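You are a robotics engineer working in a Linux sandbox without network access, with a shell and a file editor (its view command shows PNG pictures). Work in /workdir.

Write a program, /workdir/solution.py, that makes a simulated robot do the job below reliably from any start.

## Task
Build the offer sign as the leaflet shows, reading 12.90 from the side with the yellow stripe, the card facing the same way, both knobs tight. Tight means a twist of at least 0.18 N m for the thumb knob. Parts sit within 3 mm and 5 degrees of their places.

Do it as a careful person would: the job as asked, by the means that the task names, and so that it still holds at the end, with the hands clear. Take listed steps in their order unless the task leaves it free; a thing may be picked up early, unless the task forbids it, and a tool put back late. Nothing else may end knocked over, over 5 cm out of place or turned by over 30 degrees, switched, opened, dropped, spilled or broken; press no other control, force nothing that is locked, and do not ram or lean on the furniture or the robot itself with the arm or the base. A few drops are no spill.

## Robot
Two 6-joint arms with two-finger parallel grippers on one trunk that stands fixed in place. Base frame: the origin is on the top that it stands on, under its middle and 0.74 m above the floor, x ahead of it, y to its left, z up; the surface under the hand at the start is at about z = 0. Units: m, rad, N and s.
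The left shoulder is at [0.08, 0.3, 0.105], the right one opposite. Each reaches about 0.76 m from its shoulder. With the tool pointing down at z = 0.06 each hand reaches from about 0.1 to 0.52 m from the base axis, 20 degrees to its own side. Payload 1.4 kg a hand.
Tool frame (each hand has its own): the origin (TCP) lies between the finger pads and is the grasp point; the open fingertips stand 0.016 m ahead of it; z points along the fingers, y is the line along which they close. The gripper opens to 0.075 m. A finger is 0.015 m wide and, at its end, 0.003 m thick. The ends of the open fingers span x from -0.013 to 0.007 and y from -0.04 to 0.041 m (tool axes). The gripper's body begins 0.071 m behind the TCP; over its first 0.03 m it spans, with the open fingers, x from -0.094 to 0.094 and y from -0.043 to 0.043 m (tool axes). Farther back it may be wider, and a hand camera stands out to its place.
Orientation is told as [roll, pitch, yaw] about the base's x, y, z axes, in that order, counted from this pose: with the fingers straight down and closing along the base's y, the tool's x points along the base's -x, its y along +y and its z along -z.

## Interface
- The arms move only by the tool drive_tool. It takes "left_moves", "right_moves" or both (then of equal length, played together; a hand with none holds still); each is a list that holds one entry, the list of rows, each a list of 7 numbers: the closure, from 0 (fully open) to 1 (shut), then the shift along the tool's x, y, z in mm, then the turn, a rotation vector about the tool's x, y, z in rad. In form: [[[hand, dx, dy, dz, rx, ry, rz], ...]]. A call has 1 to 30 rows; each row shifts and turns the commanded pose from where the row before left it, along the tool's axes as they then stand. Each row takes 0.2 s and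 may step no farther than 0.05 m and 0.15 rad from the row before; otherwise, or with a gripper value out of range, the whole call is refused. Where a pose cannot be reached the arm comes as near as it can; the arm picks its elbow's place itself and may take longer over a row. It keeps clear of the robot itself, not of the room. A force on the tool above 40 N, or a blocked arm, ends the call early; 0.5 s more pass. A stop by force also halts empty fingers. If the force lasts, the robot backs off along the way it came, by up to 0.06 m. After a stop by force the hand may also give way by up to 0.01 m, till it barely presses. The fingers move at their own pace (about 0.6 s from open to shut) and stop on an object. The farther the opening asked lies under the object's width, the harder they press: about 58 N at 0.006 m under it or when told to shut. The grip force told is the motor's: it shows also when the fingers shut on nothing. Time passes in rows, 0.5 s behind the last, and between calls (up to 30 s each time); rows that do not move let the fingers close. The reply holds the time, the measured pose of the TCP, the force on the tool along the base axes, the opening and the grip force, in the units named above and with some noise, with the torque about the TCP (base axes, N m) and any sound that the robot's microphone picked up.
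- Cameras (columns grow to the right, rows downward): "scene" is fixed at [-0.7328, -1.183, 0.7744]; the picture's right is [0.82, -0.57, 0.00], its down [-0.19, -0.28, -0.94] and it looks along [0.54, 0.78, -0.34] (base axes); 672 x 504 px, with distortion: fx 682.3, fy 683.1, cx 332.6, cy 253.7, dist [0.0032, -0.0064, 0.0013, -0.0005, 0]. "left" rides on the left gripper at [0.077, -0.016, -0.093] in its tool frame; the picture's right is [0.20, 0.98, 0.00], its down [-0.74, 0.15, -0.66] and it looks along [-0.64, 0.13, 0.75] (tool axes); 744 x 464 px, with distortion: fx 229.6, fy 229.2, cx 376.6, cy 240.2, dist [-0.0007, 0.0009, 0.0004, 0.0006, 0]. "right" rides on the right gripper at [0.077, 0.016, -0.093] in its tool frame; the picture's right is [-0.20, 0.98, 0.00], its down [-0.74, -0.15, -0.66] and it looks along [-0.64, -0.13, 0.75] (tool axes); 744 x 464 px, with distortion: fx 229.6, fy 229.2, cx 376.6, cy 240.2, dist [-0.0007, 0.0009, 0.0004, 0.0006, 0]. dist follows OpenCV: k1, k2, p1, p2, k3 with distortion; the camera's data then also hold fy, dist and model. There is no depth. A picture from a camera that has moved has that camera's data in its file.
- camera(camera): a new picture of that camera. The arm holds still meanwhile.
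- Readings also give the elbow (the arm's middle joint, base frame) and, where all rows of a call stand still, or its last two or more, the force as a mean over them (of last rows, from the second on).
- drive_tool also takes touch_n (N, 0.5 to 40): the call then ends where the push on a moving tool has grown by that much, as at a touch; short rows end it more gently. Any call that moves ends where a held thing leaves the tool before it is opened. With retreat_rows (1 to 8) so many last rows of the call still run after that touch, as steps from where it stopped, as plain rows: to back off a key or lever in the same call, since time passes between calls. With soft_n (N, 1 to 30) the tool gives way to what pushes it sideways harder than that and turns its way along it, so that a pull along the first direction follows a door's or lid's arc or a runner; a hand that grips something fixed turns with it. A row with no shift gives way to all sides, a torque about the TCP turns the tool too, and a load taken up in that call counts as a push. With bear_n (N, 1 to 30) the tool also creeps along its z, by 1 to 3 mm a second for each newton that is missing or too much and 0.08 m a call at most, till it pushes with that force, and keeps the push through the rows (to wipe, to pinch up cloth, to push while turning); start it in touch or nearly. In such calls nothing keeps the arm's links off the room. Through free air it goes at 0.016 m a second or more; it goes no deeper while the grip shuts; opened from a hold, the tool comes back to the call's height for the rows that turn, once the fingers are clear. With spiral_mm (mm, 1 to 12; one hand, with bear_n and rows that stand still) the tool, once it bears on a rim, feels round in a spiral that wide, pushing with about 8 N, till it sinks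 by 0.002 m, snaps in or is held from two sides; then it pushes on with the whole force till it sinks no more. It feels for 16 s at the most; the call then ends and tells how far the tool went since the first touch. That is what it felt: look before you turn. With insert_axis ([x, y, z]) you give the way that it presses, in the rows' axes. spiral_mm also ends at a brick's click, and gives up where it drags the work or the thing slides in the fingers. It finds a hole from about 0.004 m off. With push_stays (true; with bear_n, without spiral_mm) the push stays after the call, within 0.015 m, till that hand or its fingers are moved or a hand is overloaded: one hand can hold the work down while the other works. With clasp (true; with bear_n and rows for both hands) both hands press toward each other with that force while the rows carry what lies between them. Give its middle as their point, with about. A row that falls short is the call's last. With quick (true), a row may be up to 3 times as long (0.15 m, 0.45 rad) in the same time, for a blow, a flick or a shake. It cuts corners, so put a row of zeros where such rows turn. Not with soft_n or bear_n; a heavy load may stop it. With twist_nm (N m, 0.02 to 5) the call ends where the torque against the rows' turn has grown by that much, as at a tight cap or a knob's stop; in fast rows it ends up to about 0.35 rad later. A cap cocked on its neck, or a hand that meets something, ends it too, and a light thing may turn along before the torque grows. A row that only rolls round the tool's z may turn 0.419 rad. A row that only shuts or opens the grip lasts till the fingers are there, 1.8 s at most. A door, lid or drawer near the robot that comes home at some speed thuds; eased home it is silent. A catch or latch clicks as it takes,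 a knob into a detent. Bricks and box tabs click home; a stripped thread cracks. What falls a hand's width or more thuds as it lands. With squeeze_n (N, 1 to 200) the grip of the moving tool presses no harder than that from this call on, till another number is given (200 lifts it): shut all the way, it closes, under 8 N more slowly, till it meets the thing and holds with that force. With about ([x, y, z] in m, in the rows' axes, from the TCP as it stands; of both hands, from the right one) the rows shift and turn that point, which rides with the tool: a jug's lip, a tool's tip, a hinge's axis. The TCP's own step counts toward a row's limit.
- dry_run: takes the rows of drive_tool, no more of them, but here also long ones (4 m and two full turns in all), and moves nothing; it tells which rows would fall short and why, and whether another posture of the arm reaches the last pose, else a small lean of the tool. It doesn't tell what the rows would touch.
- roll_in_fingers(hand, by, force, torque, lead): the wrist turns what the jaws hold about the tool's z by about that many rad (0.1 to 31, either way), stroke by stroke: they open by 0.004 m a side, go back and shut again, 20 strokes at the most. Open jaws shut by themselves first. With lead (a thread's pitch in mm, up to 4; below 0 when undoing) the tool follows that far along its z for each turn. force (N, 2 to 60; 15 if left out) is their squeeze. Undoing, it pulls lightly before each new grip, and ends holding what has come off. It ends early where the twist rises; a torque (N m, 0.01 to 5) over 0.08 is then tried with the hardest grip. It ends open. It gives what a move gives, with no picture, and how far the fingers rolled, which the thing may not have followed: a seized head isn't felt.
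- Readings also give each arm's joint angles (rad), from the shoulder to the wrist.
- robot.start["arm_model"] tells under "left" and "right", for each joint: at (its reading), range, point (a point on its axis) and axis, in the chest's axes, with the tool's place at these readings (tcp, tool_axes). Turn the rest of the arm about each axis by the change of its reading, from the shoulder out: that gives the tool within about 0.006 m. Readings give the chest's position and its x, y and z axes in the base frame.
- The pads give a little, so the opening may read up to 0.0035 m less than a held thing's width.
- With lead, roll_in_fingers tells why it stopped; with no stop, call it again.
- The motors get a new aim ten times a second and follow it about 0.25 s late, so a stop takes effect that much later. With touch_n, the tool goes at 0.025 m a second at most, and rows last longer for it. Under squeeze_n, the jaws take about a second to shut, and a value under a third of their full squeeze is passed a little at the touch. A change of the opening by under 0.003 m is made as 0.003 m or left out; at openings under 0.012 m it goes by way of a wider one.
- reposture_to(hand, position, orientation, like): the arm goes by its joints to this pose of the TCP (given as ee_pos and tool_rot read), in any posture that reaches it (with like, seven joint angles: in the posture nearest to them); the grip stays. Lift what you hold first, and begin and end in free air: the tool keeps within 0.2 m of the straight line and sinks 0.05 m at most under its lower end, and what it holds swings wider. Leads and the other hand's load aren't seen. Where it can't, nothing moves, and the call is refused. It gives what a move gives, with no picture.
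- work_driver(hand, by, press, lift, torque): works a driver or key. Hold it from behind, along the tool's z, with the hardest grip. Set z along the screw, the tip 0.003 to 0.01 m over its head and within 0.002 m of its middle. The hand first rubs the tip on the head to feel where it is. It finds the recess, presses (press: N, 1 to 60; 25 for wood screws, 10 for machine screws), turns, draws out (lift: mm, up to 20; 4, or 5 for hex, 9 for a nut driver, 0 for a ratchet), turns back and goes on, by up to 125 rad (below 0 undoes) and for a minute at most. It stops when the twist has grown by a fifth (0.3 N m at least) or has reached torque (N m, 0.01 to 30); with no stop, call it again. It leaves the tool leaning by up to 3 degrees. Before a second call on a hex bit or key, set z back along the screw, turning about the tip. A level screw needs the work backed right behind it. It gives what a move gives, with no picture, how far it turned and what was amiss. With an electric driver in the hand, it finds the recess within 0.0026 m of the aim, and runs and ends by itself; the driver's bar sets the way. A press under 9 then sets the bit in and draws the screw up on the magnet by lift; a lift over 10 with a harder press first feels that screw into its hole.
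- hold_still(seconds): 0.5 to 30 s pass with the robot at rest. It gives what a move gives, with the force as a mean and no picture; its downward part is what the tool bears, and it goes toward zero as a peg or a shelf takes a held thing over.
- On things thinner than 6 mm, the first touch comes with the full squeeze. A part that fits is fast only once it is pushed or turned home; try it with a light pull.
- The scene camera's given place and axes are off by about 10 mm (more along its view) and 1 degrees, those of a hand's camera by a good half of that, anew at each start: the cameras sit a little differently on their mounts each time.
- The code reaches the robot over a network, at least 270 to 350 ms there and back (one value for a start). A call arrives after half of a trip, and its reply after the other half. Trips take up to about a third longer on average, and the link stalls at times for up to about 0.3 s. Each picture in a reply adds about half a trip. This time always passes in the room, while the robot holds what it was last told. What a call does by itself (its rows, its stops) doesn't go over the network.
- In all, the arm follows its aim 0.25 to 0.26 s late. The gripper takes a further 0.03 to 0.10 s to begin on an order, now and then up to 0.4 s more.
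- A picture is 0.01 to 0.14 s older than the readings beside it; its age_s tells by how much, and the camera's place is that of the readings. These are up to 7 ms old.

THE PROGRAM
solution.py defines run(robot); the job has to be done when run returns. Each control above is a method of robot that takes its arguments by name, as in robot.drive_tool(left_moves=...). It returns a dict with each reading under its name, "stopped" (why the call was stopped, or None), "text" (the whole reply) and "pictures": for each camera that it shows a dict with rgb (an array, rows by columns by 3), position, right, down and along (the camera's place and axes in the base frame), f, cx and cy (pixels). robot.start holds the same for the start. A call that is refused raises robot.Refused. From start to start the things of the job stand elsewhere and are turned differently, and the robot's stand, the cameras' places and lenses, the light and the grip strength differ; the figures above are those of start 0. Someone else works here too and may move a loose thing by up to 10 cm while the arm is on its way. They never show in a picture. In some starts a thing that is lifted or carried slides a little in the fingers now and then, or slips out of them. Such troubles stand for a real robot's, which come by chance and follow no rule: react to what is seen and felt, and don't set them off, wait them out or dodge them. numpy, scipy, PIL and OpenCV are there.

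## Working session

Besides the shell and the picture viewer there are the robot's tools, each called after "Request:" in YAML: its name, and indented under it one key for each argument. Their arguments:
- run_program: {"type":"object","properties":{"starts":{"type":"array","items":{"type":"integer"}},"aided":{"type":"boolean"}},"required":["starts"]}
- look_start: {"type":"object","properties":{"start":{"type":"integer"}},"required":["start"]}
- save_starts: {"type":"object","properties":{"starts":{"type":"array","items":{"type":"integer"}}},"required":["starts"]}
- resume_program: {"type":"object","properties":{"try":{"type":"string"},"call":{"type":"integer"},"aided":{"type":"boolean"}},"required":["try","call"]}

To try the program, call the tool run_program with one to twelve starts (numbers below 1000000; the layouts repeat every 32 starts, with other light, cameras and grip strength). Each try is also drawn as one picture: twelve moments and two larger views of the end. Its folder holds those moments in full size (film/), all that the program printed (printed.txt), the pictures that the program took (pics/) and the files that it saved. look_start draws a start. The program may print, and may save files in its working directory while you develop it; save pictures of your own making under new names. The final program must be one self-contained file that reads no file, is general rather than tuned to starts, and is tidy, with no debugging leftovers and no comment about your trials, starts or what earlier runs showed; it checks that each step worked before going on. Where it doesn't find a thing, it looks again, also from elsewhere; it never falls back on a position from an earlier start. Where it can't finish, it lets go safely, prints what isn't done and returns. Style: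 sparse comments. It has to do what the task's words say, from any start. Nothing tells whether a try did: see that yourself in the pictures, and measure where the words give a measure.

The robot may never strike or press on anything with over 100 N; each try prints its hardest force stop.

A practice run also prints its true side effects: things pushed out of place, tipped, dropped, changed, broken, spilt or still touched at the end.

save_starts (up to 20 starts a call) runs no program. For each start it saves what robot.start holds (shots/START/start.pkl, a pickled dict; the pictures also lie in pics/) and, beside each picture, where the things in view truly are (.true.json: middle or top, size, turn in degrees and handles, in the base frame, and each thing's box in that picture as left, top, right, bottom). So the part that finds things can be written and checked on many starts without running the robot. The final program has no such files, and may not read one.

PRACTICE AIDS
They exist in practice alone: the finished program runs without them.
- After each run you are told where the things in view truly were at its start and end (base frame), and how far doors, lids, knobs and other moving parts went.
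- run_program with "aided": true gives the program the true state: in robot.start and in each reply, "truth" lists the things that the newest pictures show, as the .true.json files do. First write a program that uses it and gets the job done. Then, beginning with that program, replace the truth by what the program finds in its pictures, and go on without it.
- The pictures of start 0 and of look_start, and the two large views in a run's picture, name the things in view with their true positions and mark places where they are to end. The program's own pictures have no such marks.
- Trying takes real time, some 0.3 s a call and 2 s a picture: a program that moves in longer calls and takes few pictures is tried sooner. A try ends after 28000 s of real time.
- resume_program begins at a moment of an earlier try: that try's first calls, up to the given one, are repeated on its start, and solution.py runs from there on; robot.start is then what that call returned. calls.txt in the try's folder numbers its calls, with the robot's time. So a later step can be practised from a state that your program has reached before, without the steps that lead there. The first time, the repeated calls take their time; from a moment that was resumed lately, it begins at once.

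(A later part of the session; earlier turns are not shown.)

```bash
cd /workdir; ls; wc -l src/*.py dev/common.py dev/r_all.py; cat src/a_geom.py src/b_arm.py
```

```text
data
dev
pics
runs
shots
solution.py
src
start0
tools
view
   124 src/a_geom.py
   186 src/b_arm.py
   151 src/c_shapes.py
   100 src/d_picture.py
    98 src/e_belief.py
   176 src/f_track.py
   232 src/g_sight.py
   189 src/h_plan.py
   137 src/i_drive.py
   222 src/j1_survey.py
   114 src/j2_read.py
   177 src/k_grasp.py
   191 src/m_handle.py
    47 src/n_seats.py
    81 src/p_knobs.py
   136 src/r_job.py
   117 dev/common.py
    17 dev/r_all.py
  2495 total
"""Build the offer sign: posts, tile rail, 12.90, card rail, card, top rail and two knobs."""
import copy
import itertools
from collections import namedtuple
from functools import cache, cached_property, partial

import cv2
import numpy as np
from scipy.linalg import block_diag
from scipy.optimize import linear_sum_assignment
from scipy.spatial.transform import Rotation

EX, EY, EZ = np.eye(3)
MM = 0.001
RNG = np.random.default_rng(0)


class Failure(Exception):
    """The job can't be finished."""


class Trouble(Failure):
    """A step did not work out; the job looks again and tries anew."""


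class Astray(Trouble):
    """A thing is not where it was taken to be."""

    def __init__(self, thing):
        super().__init__(f"the {thing.name} is not where it was")
        self.thing = thing


# ---------------------------------------------------------------- geometry

def rot(axis, angle):
    c, s = np.cos(angle), np.sin(angle)
    i, j = (axis + 1) % 3, (axis + 2) % 3
    R = np.zeros(np.shape(angle) + (3, 3))
    R[..., axis, axis] = 1
    R[..., i, i] = R[..., j, j] = c
    R[..., j, i], R[..., i, j] = s, -s
    return R


def exp_rot(v):
    v = np.array(v, float)
    return Rotation.from_rotvec(v.reshape(-1, 3)).as_matrix().reshape(v.shape + (3,))


def log_rot(R):
    return Rotation.from_matrix(R.reshape(-1, 3, 3).copy()).as_rotvec().reshape(R.shape[:-1])


def frame(p=(0, 0, 0), R=np.eye(3)):
    T = np.zeros(np.broadcast_shapes(np.shape(p)[:-1], R.shape[:-2]) + (4, 4))
    T[..., :3, :3], T[..., :3, 3], T[..., 3, 3] = R, p, 1
    return T


def pos(T):
    return T[..., :3, 3]


def axes(T):
    return T[..., :3, :3]


def turned(R, v):
    return (R @ np.asarray(v, float)[..., None])[..., 0]


def inv(T):
    back = axes(T).swapaxes(-1, -2)
    return frame(-turned(back, pos(T)), back)


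def apply(T, points):
    points = np.asarray(points, float)
    if points.ndim == 1:
        return turned(axes(T), points) + pos(T)
    return points @ axes(T).swapaxes(-1, -2) + pos(T)[..., None, :]


def shifted(T, d):
    return frame(pos(T) + d, axes(T))


def nudged(T, d):
    """T shifted by d[:3] and turned about its own origin by d[3:], both in the outer axes."""
    return frame(pos(T) + d[..., :3], exp_rot(d[..., 3:]) @ axes(T))


def between(A, B):
    return np.concatenate([pos(B) - pos(A), log_rot(axes(B) @ axes(A).swapaxes(-1, -2))], -1)


def twists(R, centre):
    """Columns: how a shift along, and a turn about, the axes R at centre move the origin."""
    return np.block([[R, np.cross(centre, R.T).T], [np.zeros((3, 3)), R]])


def yaw_of(T):
    return np.arctan2(T[..., 1, 0], T[..., 0, 0])


def wrap(a, period=2 * np.pi):
    return (a + period / 2) % period - period / 2


def norm(v):
    return np.sqrt(np.einsum("...i,...i", v, v))


def unit(v):
    return v / np.maximum(norm(v), 1e-12)[..., None]


def grid(*values):
    return np.array(list(itertools.product(*values)), float)


def ramp(x, zero, one):
    return np.clip((x - zero) / (one - zero), 0, 1)
# ---------------------------------------------------------------- the arms

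DOWN = np.diag([-1.0, 1.0, -1.0])
LOW = np.array([-2.58, -1.535, 0.035, -1.535, -1.535, -2.059])
HIGH = np.array([2.58, 2.059, 3.054, 1.535, 1.535, 2.059])
UPPER_ARM, FOREARM, WRIST_DROP = 0.264, np.array([0.245, 0, 0.06]), 0.074
ELBOW_BEND = np.arctan2(FOREARM[2], FOREARM[0])
WRIST_TO_TCP = np.array([0.044, 0, 0.1663])
STIFFNESS = np.array([80.0, 80, 80, 10, 10, 10])
FRICTION_LAG = np.array([7, 15, 14, 14, 12, 11]) * 1e-3
FULL_GAP = 0.075

# Rows of an arm's calibration: per joint an offset, a drift, sag under weight, play against the
# travel, play under weight and a gain; then the mount's and the camera's six small errors.
OFFSET, DRIFT, SAG, PLAY, SLACK, GAIN, MOUNT, LENS = range(8)
CAL_MEAN, CAL_SPREAD = np.zeros((2, 8, 6))
CAL_MEAN[SAG] = np.array([0, 0.8, 1.4, 4, 1, 0]) * 1e-3
CAL_MEAN[PLAY] = np.array([-3, -1, -0.4, -0.8, -1.5, -1.7]) * 1e-3
CAL_MEAN[MOUNT, 4] = -0.013
CAL_SPREAD[:] = np.array([[10, 12, 12, 45, 28, 45], [1, 2, 1.2, 1.5, 2.5, 2.5], [0, 0.7, 1.2, 3, 3, 3],
                          [1.5, 1, 1, 1.2, 2.5, 2], [0, 1.5, 0.5, 2, 2, 2], [3, 3, 2, 2, 4, 2],
                          [12, 6, 4, 10, 10, 8], [5, 5, 5, 7, 7, 7]]) * 1e-3


def chain(q):
    """Joint points, joint axes and the tool's frame, counted from the shoulder."""
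    q = np.moveaxis(q, -1, 0)
    swing = rot(2, q[0])
    wrist = swing @ rot(1, q[1] + q[2] + q[3] - np.pi)
    hand = wrist @ rot(0, q[4])
    R = hand @ rot(2, q[5]) @ DOWN
    shoulder = 0.02 * swing[..., 0]
    elbow = shoulder + UPPER_ARM * (swing @ rot(1, q[1]))[..., 2]
    knuckle = elbow + swing @ rot(1, q[1] + q[2] - np.pi / 2) @ FOREARM
    centre = knuckle - WRIST_DROP * wrist[..., 2]
    points = np.stack([0 * shoulder, shoulder, elbow, knuckle, centre, centre], -2)
    pitch = swing[..., 1]
    spindles = np.stack([swing[..., 2], pitch, pitch, pitch, wrist[..., 0], hand[..., 2]], -2)
    return points, spindles, frame(centre + R @ WRIST_TO_TCP, R)


def joint_angles(T):
    """Inverse of chain; NaN where the pose is out of reach."""
    centre = pos(T) - axes(T) @ WRIST_TO_TCP
    swing = np.arctan2(centre[..., 1], centre[..., 0])
    M = rot(2, -swing) @ axes(T) @ DOWN
    pitch = np.arctan2(M[..., 0, 2], M[..., 2, 2])
    r = norm(centre[..., :2]) - 0.02 + WRIST_DROP * np.sin(pitch)
    z = centre[..., 2] + WRIST_DROP * np.cos(pitch)
    fore = norm(FOREARM)
    c = (r * r + z * z - UPPER_ARM ** 2 - fore ** 2) / (2 * UPPER_ARM * fore)
    bend = np.arccos(np.where((abs(c) < 1) & (norm(centre[..., :2]) > 0.05), c, np.nan))
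    lean = np.arctan2(r, z) - np.arctan2(fore * np.sin(bend), UPPER_ARM + fore * np.cos(bend))
    elbow = bend + ELBOW_BEND
    return np.stack([swing, lean, elbow, pitch + np.pi - lean - elbow,
                     -np.arcsin(np.clip(M[..., 1, 2], -1, 1)),
                     np.arctan2(M[..., 1, 0], M[..., 1, 1])], -1)


def within_limits(q, margin=0.05):
    return ((q > LOW + margin) & (q < HIGH - margin)).all(-1) & (q[..., 2] > ELBOW_BEND + 0.2)


def weight_torque(q):
    points, spindles, tool = chain(q)
    centres = np.concatenate([(points[..., 1:5, :] + points[..., 2:, :]) / 2,
                              apply(tool, [[-0.04, 0, -0.095]])], -2)
    weights = -9.81 * np.array([1.47, 0.98, 0.47, 0.35, 0.6])
    borne = np.triu(np.ones((6, 6)))[:, 1:] * weights
    levers = borne @ centres - borne.sum(1)[:, None] * points
    return (np.cross(levers, EZ) * spindles).sum(-1)


def finger_thickness(z):
    return np.interp(z, [-0.053, -0.012, 0.016], [0.0245, 0.0072, 0.0023])


def finger_back(z):
    return np.interp(z, [-0.065, -0.042, 0.016], [-0.09, -0.053, -0.006])


def finger_balls():
    balls = []
    for z in np.array([14.5, 9, 3, -4, -12, -21, -31, -43, -57]) * MM:
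        r = finger_thickness(z) / 2
        back, front = finger_back(z) + r, 0.007 - r
        count = int((front - back) / max(1.8 * r, 0.007)) + 2
        balls += [(x, r, z, r) for x in np.linspace(back, front, count)]
    return np.array(balls)


FINGER, LIMB_BALLS = finger_balls(), 13
PALM = np.vstack([grid(np.linspace(-0.085, -0.003, 6), [-0.034, -0.016, 0, 0.016, 0.034], [-0.079], [0.0105]),
                  grid([-0.044], [0], [-0.105, -0.13, -0.16, -0.19], [0.033]),
                  [(x, -0.003 - 0.17 * x, -0.111, 0.007) for x in np.arange(0, 0.07, 0.011)],
                  [(0.088, -0.019, -0.106, 0.017)]])


def pose_told(reply, name):
    turn = Rotation.from_euler("xyz", reply[name + "_tool_rot"]).as_matrix()
    return frame(reply[name + "_ee_pos"], turn @ DOWN)


def camera_told(shot):
    return frame(shot["position"], exp_rot(log_rot(np.array([shot["right"], shot["down"], shot["along"]]).T)))


class Arm:
    """An arm's state as read, and its true shape as far as the pictures have told it."""

    def __init__(self, name, index):
        self.name, self.side = name, 1 if name == "left" else -1
        self.home = np.array([0.06, 0.3 * self.side, 0.105])
        self.cal, self.slots = CAL_MEAN.copy(), index + np.arange(CAL_MEAN.size).reshape(8, 6)
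        self.q = self.aim = self.goal = None
        self.way, self.lean, self.seen_at, self.bias = np.zeros((4, 6))
        self.lag = FRICTION_LAG.copy()
        self.gap, self.closure, self.held, self.held_gap = FULL_GAP, 0.0, None, 0.0

    def has_lost(self):
        return self.held is not None and self.gap < 0.45 * self.held_gap

    def read(self, reply):
        q = np.array(reply[self.name + "_joint angles"])[[0, 1, 3, 4, 5, 6]]
        self.q = (q - [0, 0, 0, 0, np.pi / 2, 0]) * [-self.side, 1, 1, 1, self.side, self.side]
        self.gap = reply[self.name + "_finger_gap"]
        self.read_pose(pose_told(reply, self.name))

    def read_pose(self, T):
        """A told pose has finer steps than the told joint angles."""
        q = joint_angles(shifted(T, -self.home))
        if abs(q - self.q).max() < 0.1:
            self.q = q

    def terms(self, q, way):
        torque, one = weight_torque(q), np.ones_like(q)
        return np.stack([one, one, torque, way * one, np.tanh(torque / 0.03),
                         q - [0, 0.5, 1.3, 1, 0, 0]], -2)

    def error(self, q, way):
        return (self.terms(q, way) * self.cal[:MOUNT]).sum(-2)

    def mount(self):
        return nudged(frame(self.home), self.cal[MOUNT])

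    def lens(self):
        s = self.side
        R = np.array([[0.2028 * s, 0.9792, 0], [-0.7388, 0.153 * s, -0.6563],
                      [-0.6427, 0.1331 * s, 0.7545]]).T
        return nudged(frame([0.0775, -0.0168 * s, -0.0938], exp_rot(log_rot(R))), self.cal[LENS])

    def links(self, q=None, way=0):
        if q is None:
            q, way = self.q, self.way
        points, spindles, tool = chain(q + self.error(q, way))
        mount = self.mount()
        return apply(mount, points), spindles @ axes(mount).T, mount @ tool

    def tool(self, q=None, way=0):
        return self.links(q, way)[2]

    def solve(self, T, way=0):
        """The readings at which the tool truly stands at T."""
        q = joint_angles(inv(self.mount()) @ T)
        return q - self.error(q - self.cal[OFFSET], way)

    def jacobian(self, q, way=0):
        points, spindles, _ = self.links(q, way)
        return np.vstack([np.cross(points, spindles).T, spindles.T])

    def balls(self, q, gap):
        """Centres and radii of balls that fill the arm, the fingers first."""
        points, spindles, tool = self.links(q)
        hand = np.vstack([FINGER, FINGER * [1, -1, 1, 1], PALM * [1, self.side, 1, 1]])
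        spread = np.repeat([EY / 2, -EY / 2, 0 * EY], [len(FINGER), len(FINGER), len(PALM)], 0)
        shoulder, elbow, knuckle, centre = np.moveaxis(points[..., 1:5, :], -2, 0)
        bow = unit(np.cross(knuckle - elbow, spindles[..., 2, :]))
        motor = spindles[..., 4, :]
        limbs = [(shoulder + t * (elbow - shoulder), 0.048) for t in (0.4, 0.6, 0.8, 1)]
        limbs += [(elbow + t * (knuckle - elbow) + 0.045 * (1 - t) * bow, 0.04)
                  for t in (0.2, 0.36, 0.52, 0.68, 0.84)]
        limbs += [(knuckle, 0.048), (centre + 0.045 * motor, 0.036), (centre + 0.08 * motor, 0.039),
                  ((knuckle + centre) / 2 + 0.04 * motor, 0.036)]
        centres = np.concatenate([apply(tool, hand[:, :3] + np.multiply.outer(gap, spread)),
                                  np.stack([c for c, _ in limbs], -2)], -2)
        return centres, np.r_[hand[:, 3], [r for _, r in limbs]]
```

```bash
cd /workdir; cat dev/common.py dev/r_all.py; cat tools/build.py tools/ed.py; cat src/c_shapes.py
```

```text
import pickle, time, io, os, sys, traceback
NAMES={'sign base':'base','post holder':'holder','sign post':'post','offer card':'card','thumb knob':'knob','offer sign leaflet':'leaflet'}
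def tname(n): return NAMES.get(n,'tile' if n.endswith('tile') else n)
class Rec:
    """counts calls, keeps the truth"""
    def __init__(self, robot):
        self._r=robot; self.start=robot.start; self.Refused=robot.Refused; self.n=0; self.log=[]; self.truth={}; self.last=robot.start
        self._t(robot.start)
    def _t(self,r):
        for t in r.get('truth') or []:
            for k in [k for k,o in self.truth.items() if k[0]==t['name'] and (t['name'] not in('sign post','thumb knob') or np.linalg.norm(np.subtract(o['centre'],t['centre']))<0.02)]: del self.truth[k]
            self.truth[(t['name'],tuple(t['centre']))]=t
        if r.get('truth') is not None: self.now=r['truth']
    def __getattr__(self,n):
        f=getattr(self._r,n)
        def g(**kw):
            try: r=f(**kw)
            except self.Refused as e:
                print('REFUSED',n,e);raise
            self.n+=1;self._t(r)
            if n!='camera': self.last=r
            if r.get('stopped'): print('STOP',self.n,r['stopped'])
            odd=[l for l in r.get('text','').split('\n') if any(w in l for w in('reach','sound','hear','short','clear of'))]
            if odd: print('ODD',self.n,odd)
            return r
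        return g
def shapes():
    out={k:v for k,v in globals().items() if isinstance(v,Shape)};out.update({'T'+k:v for k,v in TILES.items()});return out
class Pk(pickle.Pickler):
    def persistent_id(self,o):
        if isinstance(o,Shape): return ('shape',[k for k,v in shapes().items() if v is o][0])
        if isinstance(o,Rec): return ('robot',0)
        if isinstance(o,type) and globals().get(o.__name__) is o and o.__module__==Shape.__module__: return ('cls',o.__name__)
        return None
class Upk(pickle.Unpickler):
    robot=None
    def persistent_load(self,p): return shapes()[p[1]] if p[0]=='shape' else globals()[p[1]] if p[0]=='cls' else self.robot
def dump(job,name,keep=None):
    j=copy.copy(job);j.pools={}
    def slim(p):
        p=copy.copy(p)
        for k in('colours','free','window'): p.__dict__.pop(k,None)
        return p
    j.pictures=[slim(p) for p in (job.pictures if keep is None else job.pictures[-keep:])];j.windows={a:slim(p) for a,p in job.windows.items()}
    j.truth=list(job.drive.robot.truth.values());j.call=job.drive.robot.n
    with open(name,'wb') as f: Pk(f).dump(j)
def restore(name,robot=None):
    u=Upk(open(name,'rb'));u.robot=robot;j=u.load();j.pools={a:posture_pool(a) for a in j.arms}
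    if robot is not None: robot.n=j.call;j.drive.take(robot.start)
    return j
def tpose(t): return frame(t['centre'],rot(2,np.radians(t['yaw'])))
def same(x,t):
    n=tname(t['name'])
    return x.name==n or n=='tile' and len(x.name)==6 and x.name[:5]=='tile '
def compare(job,truth):
    tb=[t for t in truth if t['name']=='sign base'][0];G=tpose(tb)@inv(job.base.T);out=[]
    for t in truth:
        c=[x for x in job.things if same(x,t)]
        if not c: continue
        c=[x for x in c if x.T is not None]
        if not c: out.append((t['name'],None));continue
        x=min(c,key=lambda x:norm(pos(G@x.pose())-t['centre']));P=G@x.pose()
        out.append((t['name'],(pos(P)-t['centre'])/MM,np.degrees(wrap(yaw_of(P)-np.radians(t['yaw']))),x))
    return out
def faults(job,truth):
    bad=[]
    for n,e,*r in compare(job,truth):
        if e is None or norm(e)>(4 if 'leaf' not in n else 45): bad.append((n,None if e is None else np.round(e).tolist()))
        elif tname(n)=='tile' and len(r[1].name)==6 and MARK[n.split()[1]] in PRICE and (r[1].name[-1]!=MARK[n.split()[1]] or abs(r[0])>12): bad.append((n,r[1].name,round(r[0])))
        elif tname(n)=='card' and abs(r[0])>12: bad.append((n,round(r[0])))
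    return bad
JOB=[None];TILT=[0];LOG=[None]
def say(*a):
    if LOG[0] is None: LOG[0]=open('log.txt','w')
    print(*a,file=LOG[0],flush=True)
def r1(v,k=1000): return np.round(np.asarray(v,float)*k,1).tolist()
def truth_of(job,thing):
    """true pose (yaw only) in the belief's frame, from the newest reply that listed it"""
    rob=job.drive.robot;tr=list(rob.truth.values());tb=[t for t in tr if t['name']=='sign base']
    if not tb: return None
    G=job.base.T@inv(tpose(tb[0]));P=thing.pose()
    c=[t for t in getattr(rob,'now',[]) if same(thing,t)]
    if not c: return None
    t=min(c,key=lambda t:norm(pos(G@tpose(t))-pos(P)));T=G@tpose(t);TILT[0]=t.get('tilt')
    return T if norm(pos(T)-pos(P))<0.05 else None
def note(what,val,thing):
    job=JOB[0]
    if job is None: return print(what,val)
    s='%4d %s %s'%(job.drive.robot.n,what,np.round(val,4) if val is not None else None)
    if thing is not None and thing.T is not None:
        B=inv(job.base.T);P=B@thing.pose();T=truth_of(job,thing)
        s+=' %s bel %s tilt %s yaw %.1f'%(thing.name,r1(pos(P)+[0,0,.018]),r1(P[:2,2]),np.degrees(yaw_of(P)))
        if T is not None: s+=' err %s %.1f t%s'%(r1(pos(P)-pos(B@T)),np.degrees(wrap(yaw_of(P)-yaw_of(B@T),QUARTER)),TILT[0])
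    say(s)
def resume(path,robot,cls):
    robot=Rec(robot);job=restore(path,robot);job.__class__=cls;JOB[0]=job
    for t in job.truth: robot.truth[(t['name'],tuple(t['centre']))]=t
    return robot,job
def fix_gauge(job):
    job.correct(np.eye(len(job.cov))[job.base.slots],1e10*np.eye(6),np.zeros(6))
MARK=dict(one='1',two='2',nine='9',zero='0',three='3',six='6',point='.')
def true_tiles(job):
    tr=list(job.drive.robot.truth.values());G=job.base.T@inv(tpose([t for t in tr if t['name']=='sign base'][0]));out={}
    for t in tr:
        if tname(t['name'])=='tile':
            m=MARK[t['name'].split()[1]];T=G@tpose(t);x=min(job.tiles,key=lambda x:norm(pos(x.T)-pos(T)));x.shape=TILES[m];job.put(x,T);out[m]=x
    return out
def install(job,thing,seats):
    for _ in range(4):
        plan=job.plan(thing,seats);arm,seat=plan.arm,plan.seat;t=seat.poses()[-1]@plan.grasp
        say('PLAN',thing.name,arm.name,round(plan.cost,2),'w',plan.width,'final',seat.final,'tilt',int(np.degrees(np.arccos(-t[2,2]))*np.sign(t[2,0]+1e-9)),r1(apply(plan.grasp,TIP)))
        job.fetch(thing,plan)
        if seat.final:
            job.hover(arm,seat);job.lower(arm,seat);job.release(arm,seat.bearer.T@seat.local);note('watched',job.look(job.other(arm))[thing],thing);return
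        job.go(arm,arm.solve(seat.poses()[0]@inv(thing.T)));note('over',job.look(arm)[thing],thing)
        job.drive.line(arm,shifted(seat.poses()[-1],-0.002*EZ)@inv(thing.T),push=0);note('set',None,thing)
        job.release(arm,seat.poses()[-1]);job.put(thing,seat.poses()[-1]);note('again',job.look(arm)[thing],thing)
def drive_steps(job,robot,first=0):
    t0=time.process_time();steps=job.steps()
    try:
        for k,(name,step) in enumerate(steps):
            if k<first: continue
            say('=====',name,'call',robot.n,'cpu',round(time.process_time()-t0),'clock',robot.last.get('clock'))
            step();dump(job,'s%d.pkl'%k,None if k==0 else 3)
            if k==0: print('BAD',faults(job,list(robot.truth.values())))
        print('DONE')
    except Exception as e:
        print('FAILED in',name,repr(e));say(traceback.format_exc());dump(job,'fail.pkl')
    try: job.clear_hands()
    except Exception as e: print('clear',repr(e));say(traceback.format_exc())
    import resource
    print('cpu',round(time.process_time()-t0),'calls',robot.n,'rss',resource.getrusage(0).ru_maxrss//1024)
def run(robot):
    robot=Rec(robot);job=JOB[0]=Builder(robot);drive_steps(job,robot)
import glob,sys,os
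def source(extra=()):
    return '\n\n'.join(open(f).read().rstrip('\n')+'\n' for f in sorted(glob.glob('/workdir/src/[a-z]*.py'))+list(extra))
def load(extra=()):
    """build the library as module 'sol'"""
    os.makedirs('/tmp/b',exist_ok=True);p='/tmp/b/sol%d.py'%os.getpid();open(p,'w').write(source(extra))
    import importlib.util
    sp=importlib.util.spec_from_file_location('sol',p);m=importlib.util.module_from_spec(sp);sys.modules['sol']=m;sp.loader.exec_module(m)
    import numpy as np;np.set_printoptions(precision=4,suppress=True,linewidth=170)
    return m
if __name__=='__main__':
    open('/workdir/solution.py','w').write(source(sys.argv[1:]))
def _p(p): return p if '/' in p else __import__('glob').glob('/workdir/src/'+p+'*.py')[0]
def sub(p,a,b,new):
    p=_p(p);s=open(p).read();assert s.count(a)==1,(p,a,s.count(a));i=s.index(a);j=s.index(b,i+1) if b else len(s);open(p,'w').write(s[:i]+new+s[j:])
def rep(p,a,b,n=1):
    p=_p(p);s=open(p).read();assert s.count(a)==n,(p,a,s.count(a));open(p,'w').write(s.replace(a,b))
# ---------------------------------------------------------------- the parts' shapes

DARK, WHITE, RED, YELLOW, GREEN, WOOD, METAL = range(7)
QUARTER = np.pi / 2
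UPRIGHT = np.eye(3)[None]
SPOKES, FACETS = rot(2, (np.arange(24) + [[0], [0.5]]) * np.pi / 12)[..., 0]


class Shape:
    """Edges to be found in pictures, boxes to keep clear of, and a coloured skin.

    It is given in mm with z from the foot, and kept in m about its middle. x runs along
    the part, and its printed side faces -y.
    """

    def __init__(self, size, colour):
        self.size, self.colour = np.array(size) * MM, colour
        self.edges, self.boxes = np.zeros((0, 13)), np.zeros((0, 6))
        self.skin, self.halo = np.zeros((0, 7)), np.zeros((0, 10))
        self.badge = None

    def point(self, p):
        return np.asarray(p, float) * MM - self.size[2] / 2 * EZ

    def edge(self, a, b, face, other, outline_only=False):
        self.edges = np.vstack([self.edges, np.r_[self.point(a), self.point(b), face, other, outline_only]])

    def box(self, size, at=(0, 0, 0), edges=True, foot=True, painted=True, solid=True):
        half = np.array(size) / 2
        middle = at + half[2] * EZ
        if solid:
            self.boxes = np.vstack([self.boxes, np.r_[self.point(middle), half * MM]])
        for i, j, k in ((0, 1, 2), (1, 2, 0), (2, 0, 1)):
            u, v, w = np.eye(3)[[i, j, k]]
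            for a, b in grid([-1, 1], [-1, 1]):
                centre = middle + a * half[i] * u + b * half[j] * v
                if edges and (foot or centre[2] > at[2]):
                    self.edge(centre - half[k] * w, centre + half[k] * w, a * u, b * v)
                for t in spaced(size[k], 30, 2) if painted else ():
                    p = self.point(centre + 5 * (a * u + b * v) + t * w)
                    self.halo = np.vstack([self.halo, np.r_[p, a * u, b * v, min(size[k] / 2, 30)]])
            for a in (-1, 1) if painted else ():
                face = self.spots(middle + a * half[k] * w, size[i] * u, size[j] * v, a * w)
                self.skin = np.vstack([self.skin, face])
        return self

    def spots(self, middle, u, v, face):
        steps = grid(*(np.linspace(-1, 1, max(round(n / 24), 1 + (n > 10) + (n > 26))) * (n > 10) * (n / 2 - 3.5)
                       for n in (norm(u), norm(v))))
        area = norm(u) * norm(v) / len(steps)
        return np.array([np.r_[self.point(middle + a * unit(u) + b * unit(v)), face, area] for a, b in steps])

    def loop(self, corners, face):
        for a, b in zip(corners, np.roll(corners, -1, 0)):
            self.edge(a, b, face, face)
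        return self

    def patch(self, middle, size, face=EZ, colour=None):
        u, v = size[0] * EX, size[1] * np.cross(face, EX)
        if colour is not None:
            kept = (self.skin[:, 3:6] @ face < 0.5) | (
                abs((self.skin[:, :3] - self.point(middle)) @ unit(np.array([u, v])).T)
                > (np.array(size) / 2 + 2) * MM).any(1)
            self.skin = self.skin[kept]
            self.badge = colour, self.spots(middle, u, v, face)
        return self.loop([middle + (a * u + b * v) / 2 for a, b in ((-1, -1), (1, -1), (1, 1), (-1, 1))], face)

    def rod(self, radius, foot, top):
        for spoke, before, after in zip(SPOKES, np.roll(FACETS, 1, 0), FACETS):
            self.edge(radius * spoke + foot * EZ, radius * spoke + top * EZ, before, after, outline_only=True)
        return self

    def ring(self, radius, z, face):
        for a, b, facet in zip(SPOKES, np.roll(SPOKES, -1, 0), FACETS):
            self.edge(radius * a + z * EZ, radius * b + z * EZ, facet, face)
        return self

    @cached_property
    def rim(self):
        """Points all over the shape's edges, to test it against obstacles while it is carried."""
        return np.vstack([box[:3] + grid(*(np.linspace(-h, h, int(h / 0.011) + 2) for h in box[3:]))
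                          for box in self.boxes])

    @cached_property
    def weight(self):
        return 9.81 * (2400 if self.colour == METAL else 850) * 8 * self.boxes[:, 3:].prod(1).sum()

    def resting(self, turns):
        """The shape's poses on the table, turned as given."""
        return frame(abs(turns[..., 2, :]) @ self.size[:, None] / 2 * EZ, turns)


def spaced(length, step, least):
    count = max(round(length / step), least)
    return ((np.arange(count) + 0.5) / count - 0.5) * length


def rail(height, colour):
    return Shape((236, 24, height), colour).box((236, 24, height))


SPAN = 100
BASE = Shape((260, 96, 36), DARK).box((260, 96, 12)).patch((0, -35, 15), (121, 17), EZ, YELLOW)
TILE_RAIL = rail(14, RED).patch((0, 0, 14), (160, 15))
CARD_RAIL = rail(20, WHITE).patch((0, 0, 20), (171, 4.6))
TOP_RAIL = rail(12, DARK)
for end in (-SPAN, SPAN):
    BASE.box((26, 26, 24), (end, 0, 12), foot=False, painted=False).patch((end, 0, 36), (12.8, 12.8))
    TILE_RAIL.patch((end, 0, 14), (12.7, 12.7)).patch((end, 0, 0), (12.7, 12.7), -EZ)
    CARD_RAIL.patch((end, 0, 20), (12.8, 12.8)).patch((end, 0, 0), (12.8, 12.8), -EZ)
    TOP_RAIL.loop(3.75 * rot(2, np.arange(8) * np.pi / 4)[..., 0] + (end, 0, 12), EZ)
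POST = (Shape((20, 20, 170), METAL).box((12, 12, 148)).box((20, 20, 4), (0, 0, 22), painted=False)
        .rod(3, 148, 170).ring(3, 170, EZ).box((5, 5, 22), (0, 0, 148), edges=False, painted=False))
HOLDER = Shape((200, 80, 24), WOOD).box((200, 80, 24))
CARD = Shape((170, 4, 62), WHITE).box((170, 4, 62)).patch((-55, -2, 30.5), (50, 49), -EY, GREEN)
KNOB = (Shape((28, 28, 20), DARK).box((23, 23, 13.5), (0, 0, 6.5), edges=False, solid=False)
        .ring(12.7, 20, EZ).rod(13.7, 6.5, 18.5).ring(13.7, 6.5, -EZ).rod(8.7, 0, 6.5).ring(8.7, 0, -EZ))
for size, z in (((18, 18, 13), 6.5), ((25, 9, 13), 6.5), ((9, 25, 13), 6.5), ((12, 12, 6.5), 0)):
    KNOB.box(size, (0, 0, z), edges=False, painted=False)
TILE_WIDTHS = {"1": 31, "2": 35, ".": 17, "9": 36, "0": 37, "3": 34, "6": 36}
TILES = {mark: Shape((width, 14, 50), YELLOW).box((width, 14, 50)) for mark, width in TILE_WIDTHS.items()}
LEAFLET = (Shape((420, 2, 297), WHITE).box((420, 2, 297)).patch((100.5, -1, 47), (181, 65), -EY, DARK)
           .box((420, 70, 200), (0, 36, 0), edges=False, painted=False))
LEAFLET_LEAN = rot(0, -0.47)


def rests_of(shape):
    """The turns in which a shape can lie on the table, but for its yaw."""
    if shape is HOLDER:
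        return UPRIGHT
    if shape is POST:
        return rot(1, np.array([QUARTER]))
    if shape is CARD:
        return rot(0, np.array([QUARTER, -QUARTER]))
    if shape in TILES.values():
        return np.array([np.eye(3), rot(0, -QUARTER), rot(1, QUARTER)])
    return rot(0, np.array([0, QUARTER, np.pi]))


def open_fingers(side):
    """The edges of the open fingers that stand out against the room in the hand's own camera."""
    shape, toward_lens = Shape((0, 0, 0), METAL), unit(np.array([0.7, 0, -0.7]))
    lines = [(k, a, b) for k in (-1, 1) for a, b in (((7, 2.85, 15), (7, 7.63, -12)),
                                                     ((7, 7.63, -12), (7, 23, -48.7)),
                                                     ((-7.1, 0, 14.2), (-54.1, 2.36, -41.6)))]
    lines += [(1, (6, 0, 15.7), (-6, 0, 14.3)), (-1, (4, 24.4, -62.6), (-27, 24.4, -62.6)),
              (1, (4, 26, -68.8), (-18, 26, -68.8))]
    for k, *ends in lines:
        a, b = (np.array(ends) + [0, 37.45, 0]) * [1, k * side, 1]
        shape.edge(a, b, toward_lens, toward_lens)
    return shape
```

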